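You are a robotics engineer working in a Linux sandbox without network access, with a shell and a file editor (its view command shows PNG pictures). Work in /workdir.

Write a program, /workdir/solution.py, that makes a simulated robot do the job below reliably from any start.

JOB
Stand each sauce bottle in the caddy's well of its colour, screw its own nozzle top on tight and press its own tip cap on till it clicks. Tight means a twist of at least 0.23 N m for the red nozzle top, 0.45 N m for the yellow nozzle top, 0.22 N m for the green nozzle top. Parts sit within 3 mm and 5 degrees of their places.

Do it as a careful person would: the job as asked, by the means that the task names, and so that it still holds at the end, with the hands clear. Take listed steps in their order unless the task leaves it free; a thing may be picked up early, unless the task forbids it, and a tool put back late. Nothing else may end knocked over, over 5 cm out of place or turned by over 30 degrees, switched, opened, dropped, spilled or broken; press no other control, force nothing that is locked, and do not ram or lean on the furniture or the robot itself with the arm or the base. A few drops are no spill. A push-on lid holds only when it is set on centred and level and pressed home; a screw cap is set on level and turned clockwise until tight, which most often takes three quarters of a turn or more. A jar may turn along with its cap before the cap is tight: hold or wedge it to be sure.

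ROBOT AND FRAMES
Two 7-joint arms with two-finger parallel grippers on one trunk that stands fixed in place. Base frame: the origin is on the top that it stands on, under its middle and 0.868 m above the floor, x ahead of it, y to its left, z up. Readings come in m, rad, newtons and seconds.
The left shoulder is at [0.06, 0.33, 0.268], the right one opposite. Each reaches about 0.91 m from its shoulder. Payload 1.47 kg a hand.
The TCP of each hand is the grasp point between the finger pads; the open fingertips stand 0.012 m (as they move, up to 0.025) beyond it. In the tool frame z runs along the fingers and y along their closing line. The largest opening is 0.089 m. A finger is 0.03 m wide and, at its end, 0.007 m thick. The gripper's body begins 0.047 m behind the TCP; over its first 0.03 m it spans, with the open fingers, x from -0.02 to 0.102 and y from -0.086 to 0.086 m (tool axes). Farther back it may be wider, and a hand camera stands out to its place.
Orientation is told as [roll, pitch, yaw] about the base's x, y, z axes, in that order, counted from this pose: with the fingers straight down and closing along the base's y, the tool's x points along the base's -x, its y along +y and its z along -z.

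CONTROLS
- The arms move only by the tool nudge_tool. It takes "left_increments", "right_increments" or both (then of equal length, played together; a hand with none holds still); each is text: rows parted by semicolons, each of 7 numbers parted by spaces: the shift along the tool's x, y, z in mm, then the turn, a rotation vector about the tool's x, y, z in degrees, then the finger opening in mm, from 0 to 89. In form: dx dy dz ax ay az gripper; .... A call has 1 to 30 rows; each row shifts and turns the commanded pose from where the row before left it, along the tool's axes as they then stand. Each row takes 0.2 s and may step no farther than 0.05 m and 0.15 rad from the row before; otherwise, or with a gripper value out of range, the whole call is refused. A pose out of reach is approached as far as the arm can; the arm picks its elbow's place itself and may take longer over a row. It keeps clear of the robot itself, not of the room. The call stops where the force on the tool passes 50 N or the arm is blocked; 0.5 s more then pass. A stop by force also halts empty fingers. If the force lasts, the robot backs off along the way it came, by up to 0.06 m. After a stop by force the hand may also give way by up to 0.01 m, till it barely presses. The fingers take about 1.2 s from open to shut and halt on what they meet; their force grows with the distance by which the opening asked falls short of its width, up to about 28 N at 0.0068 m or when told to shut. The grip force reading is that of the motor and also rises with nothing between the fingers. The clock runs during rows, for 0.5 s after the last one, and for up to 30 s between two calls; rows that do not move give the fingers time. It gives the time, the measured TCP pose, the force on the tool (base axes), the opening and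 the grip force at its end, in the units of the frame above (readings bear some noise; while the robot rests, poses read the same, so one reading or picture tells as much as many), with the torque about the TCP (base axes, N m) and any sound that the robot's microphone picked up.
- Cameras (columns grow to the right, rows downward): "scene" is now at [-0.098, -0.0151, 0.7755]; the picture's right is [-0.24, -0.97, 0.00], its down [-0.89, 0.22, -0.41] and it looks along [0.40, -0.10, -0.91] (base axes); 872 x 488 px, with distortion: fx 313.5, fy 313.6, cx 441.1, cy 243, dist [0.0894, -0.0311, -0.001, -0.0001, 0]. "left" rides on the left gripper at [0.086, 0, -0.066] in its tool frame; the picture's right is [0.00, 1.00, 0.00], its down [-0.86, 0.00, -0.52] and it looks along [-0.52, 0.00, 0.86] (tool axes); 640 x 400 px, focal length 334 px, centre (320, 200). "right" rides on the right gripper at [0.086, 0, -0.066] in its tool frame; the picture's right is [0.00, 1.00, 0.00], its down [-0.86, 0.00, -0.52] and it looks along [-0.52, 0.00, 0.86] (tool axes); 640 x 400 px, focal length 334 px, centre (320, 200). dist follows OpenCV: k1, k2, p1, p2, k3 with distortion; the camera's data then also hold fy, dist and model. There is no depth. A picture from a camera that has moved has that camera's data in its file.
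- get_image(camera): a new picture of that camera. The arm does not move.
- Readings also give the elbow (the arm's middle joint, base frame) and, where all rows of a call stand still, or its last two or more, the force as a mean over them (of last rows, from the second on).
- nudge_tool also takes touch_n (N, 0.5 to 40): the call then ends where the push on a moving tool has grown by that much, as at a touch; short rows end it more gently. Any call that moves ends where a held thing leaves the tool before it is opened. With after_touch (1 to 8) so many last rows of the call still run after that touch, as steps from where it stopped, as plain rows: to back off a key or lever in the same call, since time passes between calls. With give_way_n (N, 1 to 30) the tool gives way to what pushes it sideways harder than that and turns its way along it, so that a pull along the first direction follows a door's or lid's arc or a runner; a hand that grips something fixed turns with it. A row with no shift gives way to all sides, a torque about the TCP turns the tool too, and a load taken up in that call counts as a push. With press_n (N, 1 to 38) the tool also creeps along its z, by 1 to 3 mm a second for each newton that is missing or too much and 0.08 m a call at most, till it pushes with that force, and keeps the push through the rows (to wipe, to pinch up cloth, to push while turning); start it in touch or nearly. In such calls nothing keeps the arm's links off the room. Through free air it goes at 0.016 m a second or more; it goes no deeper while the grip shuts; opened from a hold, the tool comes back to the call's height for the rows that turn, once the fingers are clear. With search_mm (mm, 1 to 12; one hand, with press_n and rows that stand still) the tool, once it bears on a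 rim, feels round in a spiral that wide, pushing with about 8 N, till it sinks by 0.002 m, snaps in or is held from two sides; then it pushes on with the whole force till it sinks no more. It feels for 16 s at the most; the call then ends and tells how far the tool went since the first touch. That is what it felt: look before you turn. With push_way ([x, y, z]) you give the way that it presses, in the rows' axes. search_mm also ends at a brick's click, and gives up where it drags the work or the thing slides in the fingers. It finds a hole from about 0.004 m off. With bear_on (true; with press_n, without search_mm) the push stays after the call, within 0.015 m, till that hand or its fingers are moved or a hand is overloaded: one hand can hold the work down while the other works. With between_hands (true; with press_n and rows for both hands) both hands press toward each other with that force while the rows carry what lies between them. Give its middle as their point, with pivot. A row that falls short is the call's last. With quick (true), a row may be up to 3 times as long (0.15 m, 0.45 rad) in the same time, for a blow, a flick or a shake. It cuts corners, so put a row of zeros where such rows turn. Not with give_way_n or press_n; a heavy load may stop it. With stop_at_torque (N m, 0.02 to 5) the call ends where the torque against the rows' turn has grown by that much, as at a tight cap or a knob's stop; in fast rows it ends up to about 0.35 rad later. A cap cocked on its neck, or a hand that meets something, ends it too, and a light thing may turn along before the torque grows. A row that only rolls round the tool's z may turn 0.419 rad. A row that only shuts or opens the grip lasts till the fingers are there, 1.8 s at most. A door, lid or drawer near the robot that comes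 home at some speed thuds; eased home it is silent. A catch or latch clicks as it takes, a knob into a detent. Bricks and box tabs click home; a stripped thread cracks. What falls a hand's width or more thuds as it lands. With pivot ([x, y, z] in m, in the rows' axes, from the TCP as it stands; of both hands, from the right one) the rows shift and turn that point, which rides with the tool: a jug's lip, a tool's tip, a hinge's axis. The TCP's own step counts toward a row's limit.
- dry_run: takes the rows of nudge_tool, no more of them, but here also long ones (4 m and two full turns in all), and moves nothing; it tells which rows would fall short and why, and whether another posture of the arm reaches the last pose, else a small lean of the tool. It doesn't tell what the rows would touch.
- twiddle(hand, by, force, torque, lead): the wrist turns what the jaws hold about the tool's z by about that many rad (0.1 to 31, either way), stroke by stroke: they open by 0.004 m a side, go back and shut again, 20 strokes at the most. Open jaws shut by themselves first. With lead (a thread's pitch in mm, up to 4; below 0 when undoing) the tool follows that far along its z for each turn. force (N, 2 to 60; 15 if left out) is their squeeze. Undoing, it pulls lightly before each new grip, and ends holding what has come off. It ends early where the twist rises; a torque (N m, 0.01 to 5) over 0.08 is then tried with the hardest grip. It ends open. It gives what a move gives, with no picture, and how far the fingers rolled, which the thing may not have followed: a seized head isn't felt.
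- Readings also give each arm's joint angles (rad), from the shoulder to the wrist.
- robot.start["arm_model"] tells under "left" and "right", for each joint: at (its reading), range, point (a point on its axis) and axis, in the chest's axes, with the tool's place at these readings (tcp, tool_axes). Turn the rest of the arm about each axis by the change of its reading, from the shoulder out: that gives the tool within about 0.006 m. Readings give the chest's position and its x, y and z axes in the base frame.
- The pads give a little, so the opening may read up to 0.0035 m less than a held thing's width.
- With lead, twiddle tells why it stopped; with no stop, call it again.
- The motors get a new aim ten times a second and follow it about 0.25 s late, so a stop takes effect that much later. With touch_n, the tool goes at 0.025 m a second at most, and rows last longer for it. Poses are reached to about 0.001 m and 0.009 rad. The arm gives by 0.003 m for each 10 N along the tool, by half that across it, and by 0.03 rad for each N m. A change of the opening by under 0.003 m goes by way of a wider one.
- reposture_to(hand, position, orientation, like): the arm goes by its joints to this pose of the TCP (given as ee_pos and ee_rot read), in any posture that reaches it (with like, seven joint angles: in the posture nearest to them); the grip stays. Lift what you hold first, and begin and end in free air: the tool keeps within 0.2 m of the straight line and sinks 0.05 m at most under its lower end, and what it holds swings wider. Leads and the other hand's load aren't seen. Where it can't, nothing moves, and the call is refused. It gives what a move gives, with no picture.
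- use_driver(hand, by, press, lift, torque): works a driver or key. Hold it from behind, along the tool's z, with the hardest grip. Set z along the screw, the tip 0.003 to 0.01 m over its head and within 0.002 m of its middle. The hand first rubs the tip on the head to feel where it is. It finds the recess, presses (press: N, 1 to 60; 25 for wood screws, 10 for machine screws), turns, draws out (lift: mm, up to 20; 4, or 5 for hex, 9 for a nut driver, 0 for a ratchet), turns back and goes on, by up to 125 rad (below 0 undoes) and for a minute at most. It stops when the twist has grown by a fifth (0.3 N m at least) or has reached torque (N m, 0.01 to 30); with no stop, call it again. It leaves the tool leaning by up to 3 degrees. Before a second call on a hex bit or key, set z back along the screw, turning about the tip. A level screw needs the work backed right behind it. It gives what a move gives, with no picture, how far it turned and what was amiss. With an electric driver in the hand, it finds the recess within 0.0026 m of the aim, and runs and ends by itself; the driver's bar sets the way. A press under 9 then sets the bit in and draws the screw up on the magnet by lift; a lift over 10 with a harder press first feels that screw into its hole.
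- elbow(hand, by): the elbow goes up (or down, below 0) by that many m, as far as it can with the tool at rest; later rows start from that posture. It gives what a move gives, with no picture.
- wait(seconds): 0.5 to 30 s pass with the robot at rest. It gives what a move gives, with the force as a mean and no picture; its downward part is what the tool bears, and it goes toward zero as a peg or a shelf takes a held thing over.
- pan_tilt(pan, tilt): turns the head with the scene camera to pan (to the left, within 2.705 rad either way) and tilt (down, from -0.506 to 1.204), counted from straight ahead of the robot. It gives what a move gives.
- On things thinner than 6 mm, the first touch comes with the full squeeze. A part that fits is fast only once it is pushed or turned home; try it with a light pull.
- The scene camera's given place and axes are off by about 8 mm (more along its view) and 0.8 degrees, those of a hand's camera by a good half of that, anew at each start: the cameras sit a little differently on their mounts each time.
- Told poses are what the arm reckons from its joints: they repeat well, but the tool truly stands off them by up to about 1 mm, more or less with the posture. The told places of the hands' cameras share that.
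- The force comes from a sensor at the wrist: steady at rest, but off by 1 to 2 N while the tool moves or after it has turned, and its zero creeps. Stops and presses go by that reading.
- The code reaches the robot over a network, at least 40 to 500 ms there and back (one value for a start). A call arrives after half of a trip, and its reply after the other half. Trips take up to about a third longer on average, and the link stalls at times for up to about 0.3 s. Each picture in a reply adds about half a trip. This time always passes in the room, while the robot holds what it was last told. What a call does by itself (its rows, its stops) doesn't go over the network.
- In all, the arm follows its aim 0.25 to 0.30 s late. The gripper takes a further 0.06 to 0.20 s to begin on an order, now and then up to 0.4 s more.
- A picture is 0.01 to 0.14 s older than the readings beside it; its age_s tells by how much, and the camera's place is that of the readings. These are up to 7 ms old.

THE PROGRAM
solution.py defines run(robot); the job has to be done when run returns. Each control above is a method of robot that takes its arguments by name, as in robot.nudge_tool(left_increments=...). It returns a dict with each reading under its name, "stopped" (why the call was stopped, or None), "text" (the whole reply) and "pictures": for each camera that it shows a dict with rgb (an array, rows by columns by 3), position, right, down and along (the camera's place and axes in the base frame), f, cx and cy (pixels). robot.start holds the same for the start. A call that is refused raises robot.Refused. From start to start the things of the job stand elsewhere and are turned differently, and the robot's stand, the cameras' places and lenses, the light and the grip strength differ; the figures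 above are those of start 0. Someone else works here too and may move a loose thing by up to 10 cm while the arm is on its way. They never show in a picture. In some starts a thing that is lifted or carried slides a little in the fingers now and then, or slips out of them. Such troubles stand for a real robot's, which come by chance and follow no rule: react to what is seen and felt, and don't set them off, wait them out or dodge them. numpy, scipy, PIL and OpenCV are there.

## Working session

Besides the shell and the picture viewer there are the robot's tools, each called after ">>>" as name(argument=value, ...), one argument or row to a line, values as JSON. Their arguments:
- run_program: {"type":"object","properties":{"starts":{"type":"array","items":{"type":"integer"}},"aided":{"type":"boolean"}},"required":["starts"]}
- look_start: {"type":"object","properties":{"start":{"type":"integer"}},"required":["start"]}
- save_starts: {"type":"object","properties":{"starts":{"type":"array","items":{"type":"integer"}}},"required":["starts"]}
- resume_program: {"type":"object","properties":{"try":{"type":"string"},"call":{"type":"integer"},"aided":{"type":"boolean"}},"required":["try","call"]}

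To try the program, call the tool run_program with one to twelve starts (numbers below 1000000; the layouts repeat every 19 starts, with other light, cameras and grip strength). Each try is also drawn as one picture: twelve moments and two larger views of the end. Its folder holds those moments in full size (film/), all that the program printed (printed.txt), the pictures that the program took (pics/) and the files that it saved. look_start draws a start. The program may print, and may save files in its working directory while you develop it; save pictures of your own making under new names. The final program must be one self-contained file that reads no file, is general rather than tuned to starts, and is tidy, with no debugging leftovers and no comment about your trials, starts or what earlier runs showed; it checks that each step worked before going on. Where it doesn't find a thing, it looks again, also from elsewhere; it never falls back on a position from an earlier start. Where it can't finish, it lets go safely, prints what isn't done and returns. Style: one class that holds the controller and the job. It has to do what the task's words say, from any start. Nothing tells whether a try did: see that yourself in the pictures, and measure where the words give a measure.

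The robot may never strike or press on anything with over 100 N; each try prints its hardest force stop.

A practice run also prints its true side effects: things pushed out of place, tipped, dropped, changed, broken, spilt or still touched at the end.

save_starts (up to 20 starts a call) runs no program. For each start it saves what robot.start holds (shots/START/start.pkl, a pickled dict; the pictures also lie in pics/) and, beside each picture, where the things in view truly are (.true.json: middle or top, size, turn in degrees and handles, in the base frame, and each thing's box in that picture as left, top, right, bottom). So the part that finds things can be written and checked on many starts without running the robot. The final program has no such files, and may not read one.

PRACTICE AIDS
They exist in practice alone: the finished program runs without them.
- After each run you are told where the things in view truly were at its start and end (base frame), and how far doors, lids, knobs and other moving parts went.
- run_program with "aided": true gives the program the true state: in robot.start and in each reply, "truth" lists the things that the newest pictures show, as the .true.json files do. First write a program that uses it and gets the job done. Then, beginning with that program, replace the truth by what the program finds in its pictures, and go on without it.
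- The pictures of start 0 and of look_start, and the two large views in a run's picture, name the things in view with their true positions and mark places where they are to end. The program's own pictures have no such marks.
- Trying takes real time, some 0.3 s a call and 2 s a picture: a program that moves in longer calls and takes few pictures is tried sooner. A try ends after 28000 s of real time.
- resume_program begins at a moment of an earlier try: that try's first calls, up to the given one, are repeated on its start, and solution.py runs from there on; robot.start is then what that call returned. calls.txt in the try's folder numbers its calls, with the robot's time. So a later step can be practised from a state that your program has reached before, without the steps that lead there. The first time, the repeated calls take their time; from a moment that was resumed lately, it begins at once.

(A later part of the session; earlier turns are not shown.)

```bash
        undone = [self.name(part) for part in self.parts.values() if part.stage != "home"]
        print("Not done: " + ", ".join(undone) + "." if undone else "All done.")


def run(robot):
    SauceBottleJob(robot).run()
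'''
s=s.replace('''        costs = (0.25 * length((path[:, -1] - here) * (1, 1, 1, 1, 1, 1, 0.6))
                 + 0.03 / np.clip(gaps + 0.004, 0.004, 0.04)
                 + 4 * (np.maximum(0.35 - slack, 0) * (1, 1, 1, 2, 1, 1, 1)).sum(1)
                 + 0.15 * (path[:, -1, [2, 4]] ** 2).sum(1)
                 + 0.4 * np.abs(path[:, -1] - path[:, -6])[:, 0::2].sum(1))
        return [Record(goal=goals[i], hover=hovers[i], q=path[i, -1], low_q=path[i, -6], gap=gaps[i], cost=costs[i])
                for i in np.argsort(costs) if gaps[i] > 0.001]
''','''        # Effort grows with tight gaps, joints near their limits, a twisted arm and fast-turning joints.
        efforts = (0.03 / np.clip(gaps + 0.004, 0.004, 0.04)
                   + 4 * (np.maximum(0.35 - slack, 0) * (1, 1, 1, 2, 1, 1, 1)).sum(1)
                   + 0.15 * (path[:, -1, [2, 4]] ** 2).sum(1)
                   + 0.4 * np.abs(path[:, -1] - path[:, -6])[:, 0::2].sum(1))
        costs = efforts + 0.25 * length((path[:, -1] - here) * (1, 1, 1, 1, 1, 1, 0.6))
        return [Record(goal=goals[i], hover=hovers[i], q=path[i, -1], low_q=path[i, -6], effort=efforts[i], cost=costs[i])
                for i in np.argsort(costs) if gaps[i] > 0.001]
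''')
s=s.replace("EASY = 3.3  # the highest cost","EASY = 2.8  # the highest effort")
open('src/job.py','w').write(s)
EOF
cat > work/dev.py <<'EOF'


# ================= DEV HARNESS (not part of the final program) =================
import pickle as _pk, time as _tm, traceback as _tb, builtins as _bi
_F=open('out.txt','w'); _SH=[]; _N=[0]; _TR={}
np.set_printoptions(precision=4,suppress=True,linewidth=250)
def _P(*a): _bi.print(*a,file=_F,flush=True)
def print(*a): _P('#####',*a); _bi.print(*a)
def _truth(o):
    tr=o.get('truth') or []
    if isinstance(tr,dict): tr=tr.get('things',[])
    return {t['name']:t for t in tr}
class _Rob:
    def __init__(s,r): s.r=r; s.start=r.start; s.Refused=r.Refused; s.job=None
    def __getattr__(s,n):
        def f(**k):
            _N[0]+=1
            try: o=getattr(s.r,n)(**k)
            except s.r.Refused as e: _P(f'  {_N[0]} {n} REFUSED {e} {k}'); raise
            if n=='get_image':
                tr=_truth(o); _TR.update(tr); c=k['camera']; p=dict(o['pictures'][c]); p.pop('rgb'); j=s.job
                _SH.append(dict(n=_N[0],camera=c,pic=p,truth=tr,now={a:b for a,b in j.now.items() if a not in('pictures','arm_model','truth','text')},stack=[x.name for x in _tb.extract_stack() if x.filename==__file__ and x.name not in('w','f')][3:],
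                    load={h:l and (l.part.kind,l.part.colour,l.foot.copy(),l.axis.copy()) for h,l in j.load.items()},mounts=dict(j.mounts),wells=dict(j.wells),parts={a:dict(vars(b)) for a,b in j.parts.items()}))
                _P(f'  {_N[0]} pic {c}')
            elif n!='wait':
                h=k.get('hand') or ('left' if 'left_increments' in k else 'right'); rows=k.get(h+'_increments','')
                R=np.array([r.split() for r in rows.split(';')],float) if rows else None
                what=f'{len(R)}r {np.round(R[:,:6].sum(0),1).tolist()} g{R[-1,6]:.0f} '+' '.join(f'{a}={b}' for a,b in k.items() if 'incr' not in a) if rows else n[:6]+(f" dq={np.abs(np.array(k['like'])-o[h+'_joint angles']).max():.3f}" if 'like' in k else '')
                ex=[l for l in o['text'].split('\n') if not l.startswith(('t:','left_','right_','chest','head','left joints','right joints','stopped'))]
                _P(f"  {_N[0]} [{o['t']:.1f}] {h[0]} {what} -> {o[h+'_ee_pos']} {o[h+'_ee_rot']} F{o[h+'_force']} T{o[h+'_ft_torque']} w{o[h+'_width']} q{np.round(o[h+'_joint angles'],2).tolist()}",('STOP '+o['stopped'][:130]) if o['stopped'] else '',*ex)
            return o
        return f
def _err(j,p):
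    t=_TR.get(j.name(p))
    if p.foot is None or not t: return f'{j.name(p)}: {p.foot}'
    return f"{j.name(p)}: err {np.round(1000*(p.foot+p.axis*j.shapes[p.kind].height/2-t['centre']),1)} true {t['centre']} tilt {t['tilt']}"
def _wrap(name,after=None):
    g=getattr(SauceBottleJob,name)
    def w(j,*a,**k):
        lab=' '.join(j.name(x) if isinstance(x,Record) and hasattr(x,'kind') else x for x in a if isinstance(x,str) or hasattr(x,'kind'))
        if after is None: _P(f'== {name} {lab} (call {_N[0]}, cpu {_tm.process_time():.0f})')
        r=g(j,*a,**k)
        if after: after(j,r,*a)
        return r
    setattr(SauceBottleJob,name,w)
for _n in 'survey relay take pick set_down stand_bottle set_top tighten hold_bottle press_cap line_up insert clear_hands'.split():
    if hasattr(SauceBottleJob,_n): _wrap(_n)
_wrap('notice',lambda j,r,v:_P('     seen',v.camera,'; '.join(f"{p.colour[0]}{p.kind[0]} {p.score:.2f} e{1000*p.error:.1f} "+(str(np.round(1000*(p.foot+p.axis*j.shapes[p.kind].height/2-_TR[j.name(p)]['centre'])).astype(int)) if j.name(p) in _TR else str(p.foot)) for p in r)))
_wrap('calibrate',lambda j,r,v:_P('     mount',j.mounts[j.main][:3,3],Rotation.from_matrix(j.mounts[j.main][:3,:3]).as_rotvec(),j.wells,_TR.get('bottle caddy',{}).get('centre')))
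_wrap('measure',lambda j,r,c,v:_P('     measure well',j.wells[c],_TR.get('bottle caddy',{}).get('centre'),[_err(j,p) for p in j.stack(c)],[round(j.agreement(x,j.stack(c)),2) for x in v if j.stack(c)]))
def _g(j,r,h,v):
    l=j.load[h]; T=j.tool(h); p=Record(kind=l.part.kind,colour=l.part.colour,foot=moved(T,l.foot[None])[0],axis=T[:3,:3]@l.axis)
    _P('     gauge',np.round(1000*l.foot,2),f'pitch {np.degrees(np.arctan2(l.axis[0],-l.axis[2])):.1f} agree {j.agreement(v,[p]):.2f}',_err(j,p))
_wrap('gauge',_g)
def run(robot):
    r=_Rob(robot); _TR.update(_truth(robot.start)); j=r.job=SauceBottleJob(r)
    try: j.run()
    except Exception: _P(_tb.format_exc()); _bi.print(_tb.format_exc()[-600:])
    finally: _pk.dump(_SH,open('shots.pkl','wb')); _P('cpu',_tm.process_time())
EOF
cat > work/t4.py <<'EOF'
import sys; sys.path.insert(0,'work')
from mock import *
np.set_printoptions(precision=1,suppress=True,linewidth=200)
for s in range(19):
    st=pickle.load(open(f'shots/{s}/start.pkl','rb')); t0=time.time(); j=SauceBottleJob(Record(start=st))
    for c,p in st['pictures'].items(): j.notice(j.digest(c,p))
    T=LAY[s]
    print(s,f'{time.time()-t0:.1f}s',{c[0]:np.round(w,2).tolist() for c,w in j.wells.items()},' '.join(f"{p.colour[0]}{p.kind[0]}:"+('-' if p.foot is None else f"{p.score:.2f}/"+(f"{1000*length(p.foot[:2]-T[j.name(p)]['centre'][:2]):.0f}" if j.name(p) in T else '?')) for p in j.parts.values()))
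EOF
python3 work/t4.py
```

```text
0 2.7s {} rb:- rt:0.98/2 rc:0.87/1225 yb:0.94/4 yt:0.97/7 yc:- gb:0.89/1 gt:0.93/5 gc:-
1 2.2s {'g': [0.28, -0.41]} rb:- rt:0.90/13 rc:0.84/1146 yb:0.84/9 yt:1.00/6 yc:- gb:0.95/10 gt:0.99/9 gc:0.84/1202
2 2.4s {} rb:- rt:0.97/5 rc:0.90/3 yb:0.83/6 yt:1.00/6 yc:- gb:0.94/10 gt:1.00/2 gc:0.97/3
3 3.0s {} rb:0.96/6 rt:0.91/7 rc:0.93/6 yb:- yt:0.99/5 yc:- gb:0.98/6 gt:0.99/5 gc:0.93/7
4 2.7s {} rb:0.90/5 rt:0.90/6 rc:0.88/3 yb:- yt:0.99/5 yc:- gb:0.99/7 gt:0.99/8 gc:0.83/1313
5 2.3s {} rb:0.93/9 rt:0.90/9 rc:0.83/1004 yb:- yt:- yc:- gb:0.93/9 gt:1.00/9 gc:0.89/6
6 2.6s {} rb:0.99/1 rt:0.99/4 rc:0.97/6 yb:0.89/6 yt:0.99/8 yc:0.87/4 gb:1.00/7 gt:1.00/12 gc:0.85/1181
7 2.3s {} rb:- rt:- rc:0.97/6 yb:- yt:0.99/3 yc:- gb:0.98/16 gt:0.97/4 gc:0.88/5
8 2.3s {} rb:- rt:1.00/14 rc:0.94/16 yb:0.87/14 yt:1.00/17 yc:- gb:0.91/14 gt:1.00/13 gc:0.99/18
9 2.1s {'g': [0.28, -0.32]} rb:- rt:1.00/6 rc:0.87/2 yb:0.83/3 yt:0.92/3 yc:- gb:0.93/3 gt:0.99/2 gc:-
10 2.3s {} rb:0.98/11 rt:1.00/6 rc:0.88/2 yb:- yt:0.95/3 yc:- gb:0.84/9 gt:- gc:-
11 2.2s {} rb:0.87/9 rt:1.00/5 rc:0.91/5 yb:0.84/10 yt:1.00/3 yc:- gb:0.97/5 gt:- gc:0.86/1175
12 3.2s {} rb:- rt:0.97/11 rc:0.86/? yb:- yt:- yc:- gb:0.92/15 gt:0.97/4 gc:0.94/3
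13 2.4s {} rb:- rt:0.99/30 rc:0.95/19 yb:0.96/29 yt:- yc:- gb:0.86/28 gt:- gc:0.98/22
14 2.2s {} rb:0.84/8 rt:0.86/6 rc:0.84/949 yb:- yt:0.96/7 yc:- gb:- gt:1.00/9 gc:0.92/7
15 2.3s {'r': [0.25, -0.09], 'g': [0.25, -0.27]} rb:0.98/11 rt:1.00/12 rc:- yb:0.90/18 yt:0.89/2 yc:- gb:1.00/14 gt:0.95/2 gc:-
16 2.3s {} rb:- rt:1.00/7 rc:0.95/6 yb:0.81/6 yt:0.99/1 yc:- gb:0.94/7 gt:- gc:0.86/6
17 2.7s {'g': [0.3, -0.32]} rb:1.00/17 rt:1.00/9 rc:0.84/1126 yb:0.85/4 yt:0.90/10 yc:- gb:0.88/12 gt:0.99/9 gc:0.89/1234
18 2.3s {} rb:- rt:0.97/0 rc:0.88/1168 yb:0.84/8 yt:0.95/5 yc:0.80/7 gb:0.93/3 gt:0.97/6 gc:0.86/1252
```

```bash
cd /workdir && ls && wc -l src/job.py work/dev.py && sed -n 1,420p src/job.py
```

```text
pics
runs
shots
solution.py
src
start0
work
 1240 src/job.py
   59 work/dev.py
 1299 total
"""Stands each sauce bottle in its well, screws its nozzle top on and presses its tip cap on."""
from types import SimpleNamespace as Record

import cv2
import numpy as np
from scipy.ndimage import distance_transform_edt, map_coordinates
from scipy.sparse.csgraph import dijkstra
from scipy.spatial.distance import cdist
from scipy.spatial.transform import Rotation

# The job. Lengths are in metres, except in the tables marked mm.
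TIGHT = {"red": 0.23, "yellow": 0.45, "green": 0.22}
NAMES = {"bottle": "sauce bottle", "top": "nozzle top", "cap": "tip cap"}
OUTLINES = {  # (radius, height) in mm from the foot up; all parts are turned shapes
    "bottle": [(24.5, 0), (26, 1.5), (26, 115), (17.8, 127), (17.8, 145)],
    "top": [(21.5, 0), (21.5, 17), (20.5, 18), (8.8, 18), (6.3, 34), (3.7, 34), (3.7, 45), (2.4, 50)],
    "cap": [(8.4, 0), (8.4, 20), (7.2, 21)]}
PINCH = {"bottle": 0.100, "top": 0.009, "cap": 0.010}  # where the pads go, above the foot
SEAT = {"bottle": 0.007, "top": 0.137, "cap": 0.171}  # height of each foot once it is home
THREAD_START = 0.145  # height of a top's foot when it sits loose on the neck
THREAD_PITCH = 0.003
CADDY_HEIGHT = 0.052
CADDY_RIM = np.array([0.047, 0.040])  # how far it reaches past its wells, along and across
RING_RADIUS, RING_HALF_WIDTH = 0.0316, 0.003
BOARD_HEIGHT = 0.045  # with the cutlery on it
TRANSIT_HEIGHT = 0.165  # on its way the hand stays above anything that stands on the table

# Colours: hue range in degrees, least saturation, and the weights that measure their strength.
COLOURS = {"red": (-18, 18, 0.35, (1, -0.5, -0.5)),
           "yellow": (38.5, 62, 0.55, (0.5, 0.5, -1)),
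           "green": (90, 165, 0.22, (-0.5, 1, -0.5))}
EDGE_LOSS = 0.5  # pixels by which blur shrinks a coloured outline
SHAPE_CELL, SHAPE_MARGIN = 0.0005, 0.03
MAP_CORNER, MAP_CELL, MAP_SIZE = np.array([-0.2, -1.0]), 0.002, (500, 1000)

# The robot, as capsules (ends and radius in mm): its camera pole in the base frame, and the links
# of the right arm from its shoulder with all joints at zero. The left arm is their mirror image.
POLE = [((0, 0, 0), (0, 0, 30), 50), ((0, 0, 100), (-157, 0, 720), 20), ((-90, 0, 85), (50, 0, 85), 30)]
LINKS = [
    [((0, 0, -268), (0, 0, -120), 52)],
    [((0, 0, -110), (0, 0, 0), 48), ((0, -5, 0), (0, 30, 0), 52)],
    [((0, 75, 0), (0, 75, 110), 48), ((0, 70, 115), (0, 0, 125), 48), ((0, 0, 120), (0, 0, 190), 48)],
    [((0, 0, 190), (52, 15, 293), 47), ((52, 15, 293), (52, -60, 293), 48)],
    [((52, -65, 293), (-25, -55, 380), 38), ((-25, -50, 385), (-25, 0, 390), 42)],
    [((-25, 0, 390), (-25, 0, 500), 40), ((-25, 0, 500), (-25, -55, 560), 33),
     ((-25, -60, 560), (-25, -60, 635), 37)],
    [((-25, 0, 635), (-101, 0, 630), 43), ((-101, 0, 620), (-101, 0, 710), 40)]]
PALM = [((0, -27, -72), (0, 27, -72), 25), ((0, -14, -108), (0, 14, -108), 37),
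        ((0, -24, -150), (0, 24, -150), 42), ((-38, 0, -82), (-38, 0, -102), 17),
        ((93, -5, -76), (93, 5, -76), 21), ((72, 0, -93), (50, 0, -110), 14)]
FULL_OPENING = 0.089
YAWS = np.linspace(-np.pi, np.pi, 24, endpoint=False)
LEANS = (0, -0.6, -0.4, -0.2, 0.2, 0.4, 0.6, 0.8, 1.0)
EASY = 2.8  # the highest effort of a way down that still counts as easy
HANDS = ("left", "right")
UP = np.array([0.0, 0.0, 1.0])
DOWNWARD = np.diag([-1.0, 1.0, -1.0])


def pose(position, rotation):
    """Homogeneous transform(s) from position(s) and rotation matrix or matrices."""
    out = np.zeros(np.broadcast_shapes(np.shape(position)[:-1], np.shape(rotation)[:-2]) + (4, 4))
    out[..., :3, :3], out[..., :3, 3], out[..., 3, 3] = rotation, position, 1
    return out


def shifted(poses, by):
    return pose(poses[..., :3, 3] + by, poses[..., :3, :3])


def moved(poses, points):
    return points @ np.swapaxes(poses[..., :3, :3], -1, -2) + poses[..., None, :3, 3]


def spin(vector):
    return Rotation.from_rotvec(vector).as_matrix()


def facing(yaw, lean=0.0):
    """Tool orientation(s) with a level closing line; a positive lean raises the hand's camera."""
    return Rotation.from_euler("ZY", np.stack(np.broadcast_arrays(yaw, lean), -1)).as_matrix() @ DOWNWARD


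def bearing(vector):
    return np.arctan2(vector[..., 1], vector[..., 0])


def wrapped(angle):
    return (angle + np.pi) % (2 * np.pi) - np.pi


def length(vectors):
    return np.linalg.norm(vectors, axis=-1)


def balls_of(capsules):
    """Fills capsules (mm) with balls: rows of x, y, z and radius (m)."""
    return np.vstack([np.linspace((*a, r), (*b, r), 2 + int(length(np.subtract(a, b)) / r / 0.9))
                      for a, b, r in capsules]) / 1000


def fingertip(opening):
    """How far the fingertips stand beyond the TCP."""
    return np.interp(opening, [0.017, 0.043, 0.052, 0.07, FULL_OPENING], [0.025, 0.0236, 0.0223, 0.0183, 0.012])


def adjust(residuals, spreads, scales):
    """Robust least squares for small corrections. Spreads say how large each may be expected to be;
    one round is run for each of the scales, beyond which a residual counts as an outlier."""
    spreads = np.asarray(spreads, float)
    x = np.zeros(len(spreads))
    for scale in scales:
        values = residuals(x)
        slopes = np.stack([residuals(x + step) - values for step in np.diag(spreads * 0.02)], 1) / 0.02
        weighted = slopes.T / (1 + (values / scale) ** 2) ** 2 / 4
        x -= spreads * np.linalg.solve(weighted @ slopes + np.eye(len(x)), weighted @ values + x / spreads)
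    return x


class SauceBottleJob:
    """Controller and job. A step that goes wrong raises RuntimeError and is then tried anew."""

    def __init__(self, robot):
        self.robot = robot
        self.now = robot.start
        self.random = np.random.default_rng(0)
        self.arms = {hand: self.model_arm(hand) for hand in HANDS}
        self.shapes = {kind: self.model_shape(kind) for kind in OUTLINES}
        self.opening = dict.fromkeys(HANDS, FULL_OPENING)
        self.load = dict.fromkeys(HANDS)
        self.mounts = {}  # measured corrections of the cameras' told places
        # A part's stage goes from "loose" over "held" and "set" to "home".
        self.parts = {(kind, colour): Record(kind=kind, colour=colour, stage="loose", foot=None, axis=UP,
                                             error=1.0, score=0.0, sure=False)
                      for colour in COLOURS for kind in OUTLINES}
        self.clicked = False
        self.wells = {}
        self.board = np.zeros(MAP_SIZE, bool)
        self.board_distance = np.ones(MAP_SIZE)
        self.main, self.helper = "right", "left"

    # ---------------------------------------------------------------- readings and kinematics

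    def tool(self, hand):
        return pose(self.now[hand + "_ee_pos"],
                    Rotation.from_euler("xyz", self.now[hand + "_ee_rot"]).as_matrix() @ DOWNWARD)

    def joints(self, hand):
        return np.array(self.now[hand + "_joint angles"], float)

    def width(self, hand):
        return self.now[hand + "_width"]

    def model_arm(self, hand):
        model = self.now["arm_model"][hand]
        chest = pose(self.now["chest position"], np.transpose(self.now["chest axes"]))
        points = moved(chest, np.array(model["point"]))
        axes = np.array(model["axis"]) @ chest[:3, :3].T
        axes /= length(axes)[:, None]
        twists = np.zeros((7, 4, 4))
        twists[:, :3, :3] = np.cross(np.eye(3), axes[:, None])
        twists[:, :3, 3] = np.cross(points, axes)
        limits = np.array(model["range"], float)
        limits[5] = np.clip(limits[5], -1.5, 2.2)  # farther, the hand folds onto the forearm
        arm = Record(at=np.array(model["at"]), points=points, axes=axes, twists=twists, limits=limits,
                     shoulder=points[0], side=np.sign(points[0, 1]),
                     tool=chest @ pose(model["tcp"], np.transpose(model["tool_axes"])))
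        arm.balls = [balls_of(link) * (1, -arm.side, 1, 1) for link in LINKS]
        for balls, frame in zip(arm.balls, self.frames(arm, np.zeros((1, 7)))[0]):
            balls[:, :3] = moved(np.linalg.inv(frame), balls[:, :3] + arm.shoulder)
        return arm

    @staticmethod
    def frames(arm, q):
        """For each posture, how the base and the seven links have moved from the model's posture."""
        angles = (q - arm.at)[..., None, None]
        turns = np.eye(4) + np.sin(angles) * arm.twists + (1 - np.cos(angles)) * (arm.twists @ arm.twists)
        frames = [np.tile(np.eye(4), (len(q), 1, 1))]
        for joint in range(7):
            frames.append(frames[-1] @ turns[:, joint])
        return np.stack(frames, 1)

    def tool_at(self, hand, q):
        arm = self.arms[hand]
        return self.frames(arm, np.atleast_2d(q))[:, 7] @ arm.tool

    def solve(self, hand, goals, q, rounds, ease=0):
        """Inverse kinematics from the postures q on; the first `ease` rounds also shun joint limits."""
        arm = self.arms[hand]
        low, high = arm.limits.T
        for count in range(rounds):
            frames = self.frames(arm, q)
            tools = frames[:, 7] @ arm.tool
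            axes = (frames[:, :7, :3, :3] @ arm.axes[..., None])[..., 0]
            points = moved(frames[:, :7], arm.points[:, None])[:, :, 0]
            turn = Rotation.from_matrix(goals[:, :3, :3] @ tools[:, :3, :3].transpose(0, 2, 1)).as_rotvec()
            error = np.hstack([goals[:, :3, 3] - tools[:, :3, 3], 0.3 * turn])
            slopes = np.dstack([np.cross(axes, tools[:, None, :3, 3] - points), 0.3 * axes])
            push = (np.clip(q, low + 0.4, high - 0.4) - q) * (count < ease) * (0, 1, 0, 2, 0, 1, 0)
            rest = error - (push[:, None] @ slopes)[:, 0]
            gram = slopes.transpose(0, 2, 1) @ slopes + 1e-4 * np.eye(6)
            step = push + (slopes @ np.linalg.solve(gram, rest[..., None]))[..., 0]
            q = q + step / np.maximum(1, np.abs(step).max(1) / 0.4)[:, None]
            q[:, 1::2] = np.clip(q[:, 1::2], low[1::2], high[1::2])
        return q, length(error) < 0.001

    # ---------------------------------------------------------------- clearance

    def hand_balls(self, opening, load=None):
        """The gripper, and what it carries, in the tool frame."""
        half, tip = 500 * opening, 1000 * fingertip(opening)
        capsules = list(PALM)
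        for side in (-1, 1):
            for out, back, reach, radius in ((4, 6, 10, 5.5), (5, 17, 10, 6), (6, 29, 9, 7), (9, 44, 7, 9),
                                             (18, 60, 4, 12), (30, 75, 4, 13)):
                capsules.append(((-reach, side * (half + out), tip - back),
                                 (reach, side * (half + out), tip - back), radius))
        if load:
            shape = self.shapes[load.part.kind]
            ends = [1000 * (load.foot + h * load.axis) for h in (shape.radius, shape.height - shape.radius)]
            capsules.append((*ends, 1000 * shape.radius))
        return balls_of(capsules)

    def body(self, hand, q, gripper):
        """Centres (for each posture), radii and link numbers of the balls that stand for an arm."""
        arm = self.arms[hand]
        frames = self.frames(arm, q)
        frames[:, 7] = frames[:, 7] @ arm.tool
        groups = arm.balls + [gripper]
        centres = np.hstack([moved(frames[:, link], balls[:, :3]) for link, balls in enumerate(groups)])
        return centres, np.vstack(groups)[:, 3], np.repeat(np.arange(8), [len(balls) for balls in groups])

    def clearance(self, hand, q, gripper, floor=0.0, skip=(), other=None):
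        """The least gap between the arm and anything else for each posture; negative if there is none.
        `other` is a posture to assume for the other arm."""
        if len(q) > 200:
            return np.hstack([self.clearance(hand, some, gripper, floor, skip, other)
                              for some in np.array_split(q, 1 + len(q) // 200)])
        centres, radii, links = self.body(hand, q, gripper)
        mate = HANDS[hand == "left"]
        mate_q = self.joints(mate) if other is None else other
        mate_centres, mate_radii, _ = self.body(mate, mate_q[None], self.hand_balls(self.width(mate)))
        fixed = np.vstack([np.c_[mate_centres[0], mate_radii], balls_of(POLE)])
        root = links <= 2
        root_centres, root_radii = centres[:, root], radii[root]
        centres, radii, links = centres[:, links >= 2], radii[links >= 2], links[links >= 2]
        radii = radii + np.where(links == 7, 0, 0.008)

        gaps = (cdist(centres.reshape(-1, 3), fixed[:, :3]) - fixed[:, 3]).min(1).reshape(len(q), -1) - 0.004
        far = centres[:, links >= 5]
        squares = (far ** 2).sum(2)[..., None] + (root_centres ** 2).sum(2)[:, None]
        own = np.sqrt(np.maximum(squares - 2 * far @ root_centres.transpose(0, 2, 1), 0)) - root_radii
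        gaps[:, links >= 5] = np.minimum(gaps[:, links >= 5], own.min(2))
        for part in self.parts.values():
            if part.foot is not None and not any(part is skipped for skipped in skip):
                shape = self.shapes[part.kind]
                offsets = centres - part.foot - part.axis * shape.height / 2
                along = offsets @ part.axis
                across = length(offsets - along[..., None] * part.axis)
                beyond = np.maximum([across - shape.radius, np.abs(along) - shape.height / 2], 0)
                gaps = np.minimum(gaps, np.hypot(*beyond) - min(part.error, 0.01))
        for distance, height in ((self.caddy_distance(centres), CADDY_HEIGHT),
                                 (self.on_map(self.board_distance, centres), BOARD_HEIGHT)):
            gaps = np.minimum(gaps, np.hypot(distance, np.maximum(centres[..., 2] - height, 0)))
        gaps = (gaps - radii).min(1)

        lowest = np.where(links == 7, floor, max(floor - 0.02, 0.02)) + radii
        astray = (centres[..., 2] < lowest) | (np.abs(centres[..., 0] - 0.13) > 0.52)
        return np.where(astray.any(1), -1, gaps)

    def caddy_distance(self, points):
        if len(self.wells) < len(COLOURS):
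            return np.ones(points.shape[:-1])
        wells = np.array(list(self.wells.values()))
        sides = np.linalg.svd(wells - wells.mean(0))[2]
        reach = np.abs((wells - wells.mean(0)) @ sides.T).max(0) + CADDY_RIM
        return length(np.maximum(np.abs((points[..., :2] - wells.mean(0)) @ sides.T) - reach, 0))

    @staticmethod
    def on_map(grid, points):
        cells = np.clip((points[..., :2] - MAP_CORNER) / MAP_CELL + 0.5, 0, np.subtract(MAP_SIZE, 1)).astype(int)
        return grid[cells[..., 0], cells[..., 1]]

    # ---------------------------------------------------------------- planning

    def hovering(self, goals, gripper, level):
        """The goals raised until the hand and its load are above the given level."""
        lowest = (moved(goals, gripper[:, :3])[..., 2] - gripper[:, 3]).min(-1)
        return shifted(goals, np.maximum(level - lowest, 0)[..., None] * UP)

    def descents(self, hand, goals, opening, level=TRANSIT_HEIGHT + 0.02, skip=(), other=None, swing=0.0):
        """Ways to go straight down to any of the goals from above the level, the best first.
        With `swing`, the hand must be free to turn that far clockwise at the goal."""
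        arm, here = self.arms[hand], self.joints(hand)
        low, high = arm.limits.T
        seeds = 6
        goals = np.repeat(goals, seeds, 0)
        q = np.tile([0, -0.2, 0, 2.1, 0, 1.2, 0], (len(goals), 1)).astype(float)
        q[:, 0] = bearing(goals[:, :3, 3] - arm.shoulder) * arm.axes[0, 2]
        noise = self.random.normal(size=q.shape) * (0.8, 0.4, 0.8, 0.3, 1.3, 0.6, 1.5)
        noise[0::seeds] = 0
        q += noise
        q[1::seeds] = here
        q, reached = self.solve(hand, goals, q, 40, ease=30)
        q[:, 0::2] = wrapped(q[:, 0::2])
        goals, path = goals[reached], q[reached][:, None]
        if not len(goals):
            return []

        gripper, loaded = self.hand_balls(opening), self.hand_balls(opening, self.load[hand])
        hovers = self.hovering(goals, loaded, level)
        valid = np.ones(len(goals), bool)
        for share in (0.15, 0.3, 0.5, 0.75, 1):
            q, reached = self.solve(hand, goals + share * (hovers - goals), path[:, -1], 6)
            valid &= reached
            path = np.hstack([path, q[:, None]])
        clockwise = np.eye(7)[6] * np.sign(arm.axes[6] @ arm.tool[:3, 2])
        path = np.hstack([path[:, :1] + clockwise * turn for turn in np.arange(swing, 0, -0.2)] + [path])
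        slack = np.minimum(path - low, high - path).min(1)
        valid &= slack.min(1) > 0.04
        goals, hovers, path, slack = goals[valid], hovers[valid], path[valid], slack[valid]
        if not len(goals):
            return []

        gaps = self.clearance(hand, path.reshape(-1, 7), gripper, 0, skip, other).reshape(len(path), -1).min(1)
        gaps = np.minimum(gaps, self.clearance(hand, path[:, -1], loaded, TRANSIT_HEIGHT, (), other))
        # Effort grows with tight gaps, joints near their limits, a twisted arm and fast-turning joints.
        efforts = (0.03 / np.clip(gaps + 0.004, 0.004, 0.04)
                   + 4 * (np.maximum(0.35 - slack, 0) * (1, 1, 1, 2, 1, 1, 1)).sum(1)
                   + 0.15 * (path[:, -1, [2, 4]] ** 2).sum(1)
                   + 0.4 * np.abs(path[:, -1] - path[:, -6])[:, 0::2].sum(1))
        costs = efforts + 0.25 * length((path[:, -1] - here) * (1, 1, 1, 1, 1, 1, 0.6))
        return [Record(goal=goals[i], hover=hovers[i], q=path[i, -1], low_q=path[i, -6], effort=efforts[i], cost=costs[i])
                for i in np.argsort(costs) if gaps[i] > 0.001]

    def route(self, hand, goal):
        """Postures that lead to the goal posture along straight lines in joint space, or None."""
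        start, load = self.joints(hand), self.load[hand]
        gripper = self.hand_balls(self.width(hand), load)
        ends = np.array([start, goal])
        needed = min(0.02, 0.7 * self.clearance(hand, ends, gripper).min() - 0.002)

        def allowed(q):
            free = self.clearance(hand, q, gripper, TRANSIT_HEIGHT) > needed
            if load:
                heights = self.tool_at(hand, np.vstack([ends, q]))[:, 2, :3] @ load.axis
                free &= np.arccos(heights[2:].clip(-1, 1)) < np.arccos(heights[:2].min().clip(-1, 1)) + 0.6
            return free

        def open_between(a, b):
            return allowed(np.linspace(a, b, 3 + int(np.abs(b - a) @ (25, 25, 20, 20, 12, 12, 6)))).all()

        if open_between(start, goal):
            return [goal]
        nodes = np.linspace(start, goal, 500)
        nodes += self.random.normal(size=nodes.shape) * self.random.uniform(0.05, 0.6, (len(nodes), 1))
        nodes = np.clip(nodes, *(self.arms[hand].limits + (0.1, -0.1)).T)
        nodes = np.vstack([ends, self.random.permutation(nodes[allowed(nodes)])[:150]])
        weights = cdist(nodes, nodes) + 0.3
        weights[0, 1] = weights[1, 0] = np.inf
        passed = set()
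        for _ in range(400):
            following = dijkstra(weights, indices=1, return_predecessors=True)[1]
            if following[0] < 0:
                break
            path = [0]
            while path[-1] != 1:
                path.append(following[path[-1]])
            for a, b in zip(path, path[1:]):
                if (a, b) not in passed and not open_between(nodes[a], nodes[b]):
                    weights[a, b] = weights[b, a] = np.inf
                    break
                passed.add((a, b))
            else:
                return list(nodes[path[1:]])
        return None

    # ---------------------------------------------------------------- moves

    def command(self, control, **arguments):
        """Calls a control, keeps its readings, and returns why it stopped early, if it did."""
        try:
            self.now = getattr(self.robot, control)(**arguments)
        except self.robot.Refused as refusal:
            raise RuntimeError(f"{control} was refused: {refusal}") from None
        sounds = self.now["text"].partition("heard:")[2]
        self.clicked |= "snap" in sounds or "click" in sounds
        for hand, load in self.load.items():
            if load and self.width(hand) < 1.2 * self.shapes[load.part.kind].radius:
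                self.load[hand], load.part.stage = None, "loose"
                raise RuntimeError(f"the {self.name(load.part)} slipped out")
        return self.now["stopped"]

    def nudge(self, hand, steps, **options):
        """Plays steps of a shift (m) and a turn (rad), both in the tool frame."""
        rows = [" ".join(f"{value:.3f}" for value in (*1000 * step[:3], *np.degrees(step[3:]), 1000 * self.opening[hand]))
                for step in np.array(steps, float)]
        for first in range(0, len(rows), 30):
            stopped = self.command("nudge_tool", **{hand + "_increments": "; ".join(rows[first:first + 30])}, **options)
            if stopped:
                return stopped
        return None

    def grip(self, hand, opening):
        if opening != self.opening[hand]:
            self.opening[hand] = opening
            self.nudge(hand, [np.zeros(6)])

    def glide(self, hand, goal, step=0.03, touch=None):
        """Goes straight to a pose. With `touch` (N) it ends at a touch, and tells whether it did."""
        here = self.tool(hand)
        shift = (goal[:3, 3] - here[:3, 3]) @ here[:3, :3]
        turn = Rotation.from_matrix(here[:3, :3].T @ goal[:3, :3]).as_rotvec()
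        count = int(max(length(shift) / step, length(turn) / 0.13)) + 1
        steps = [np.r_[shift @ spin(turn * i / count), turn] / count for i in range(count)]
        if touch:
            return bool(self.nudge(hand, steps, touch_n=touch))
        stopped = self.nudge(hand, steps + [np.zeros(6)])
        if stopped:
            raise RuntimeError(stopped)
```

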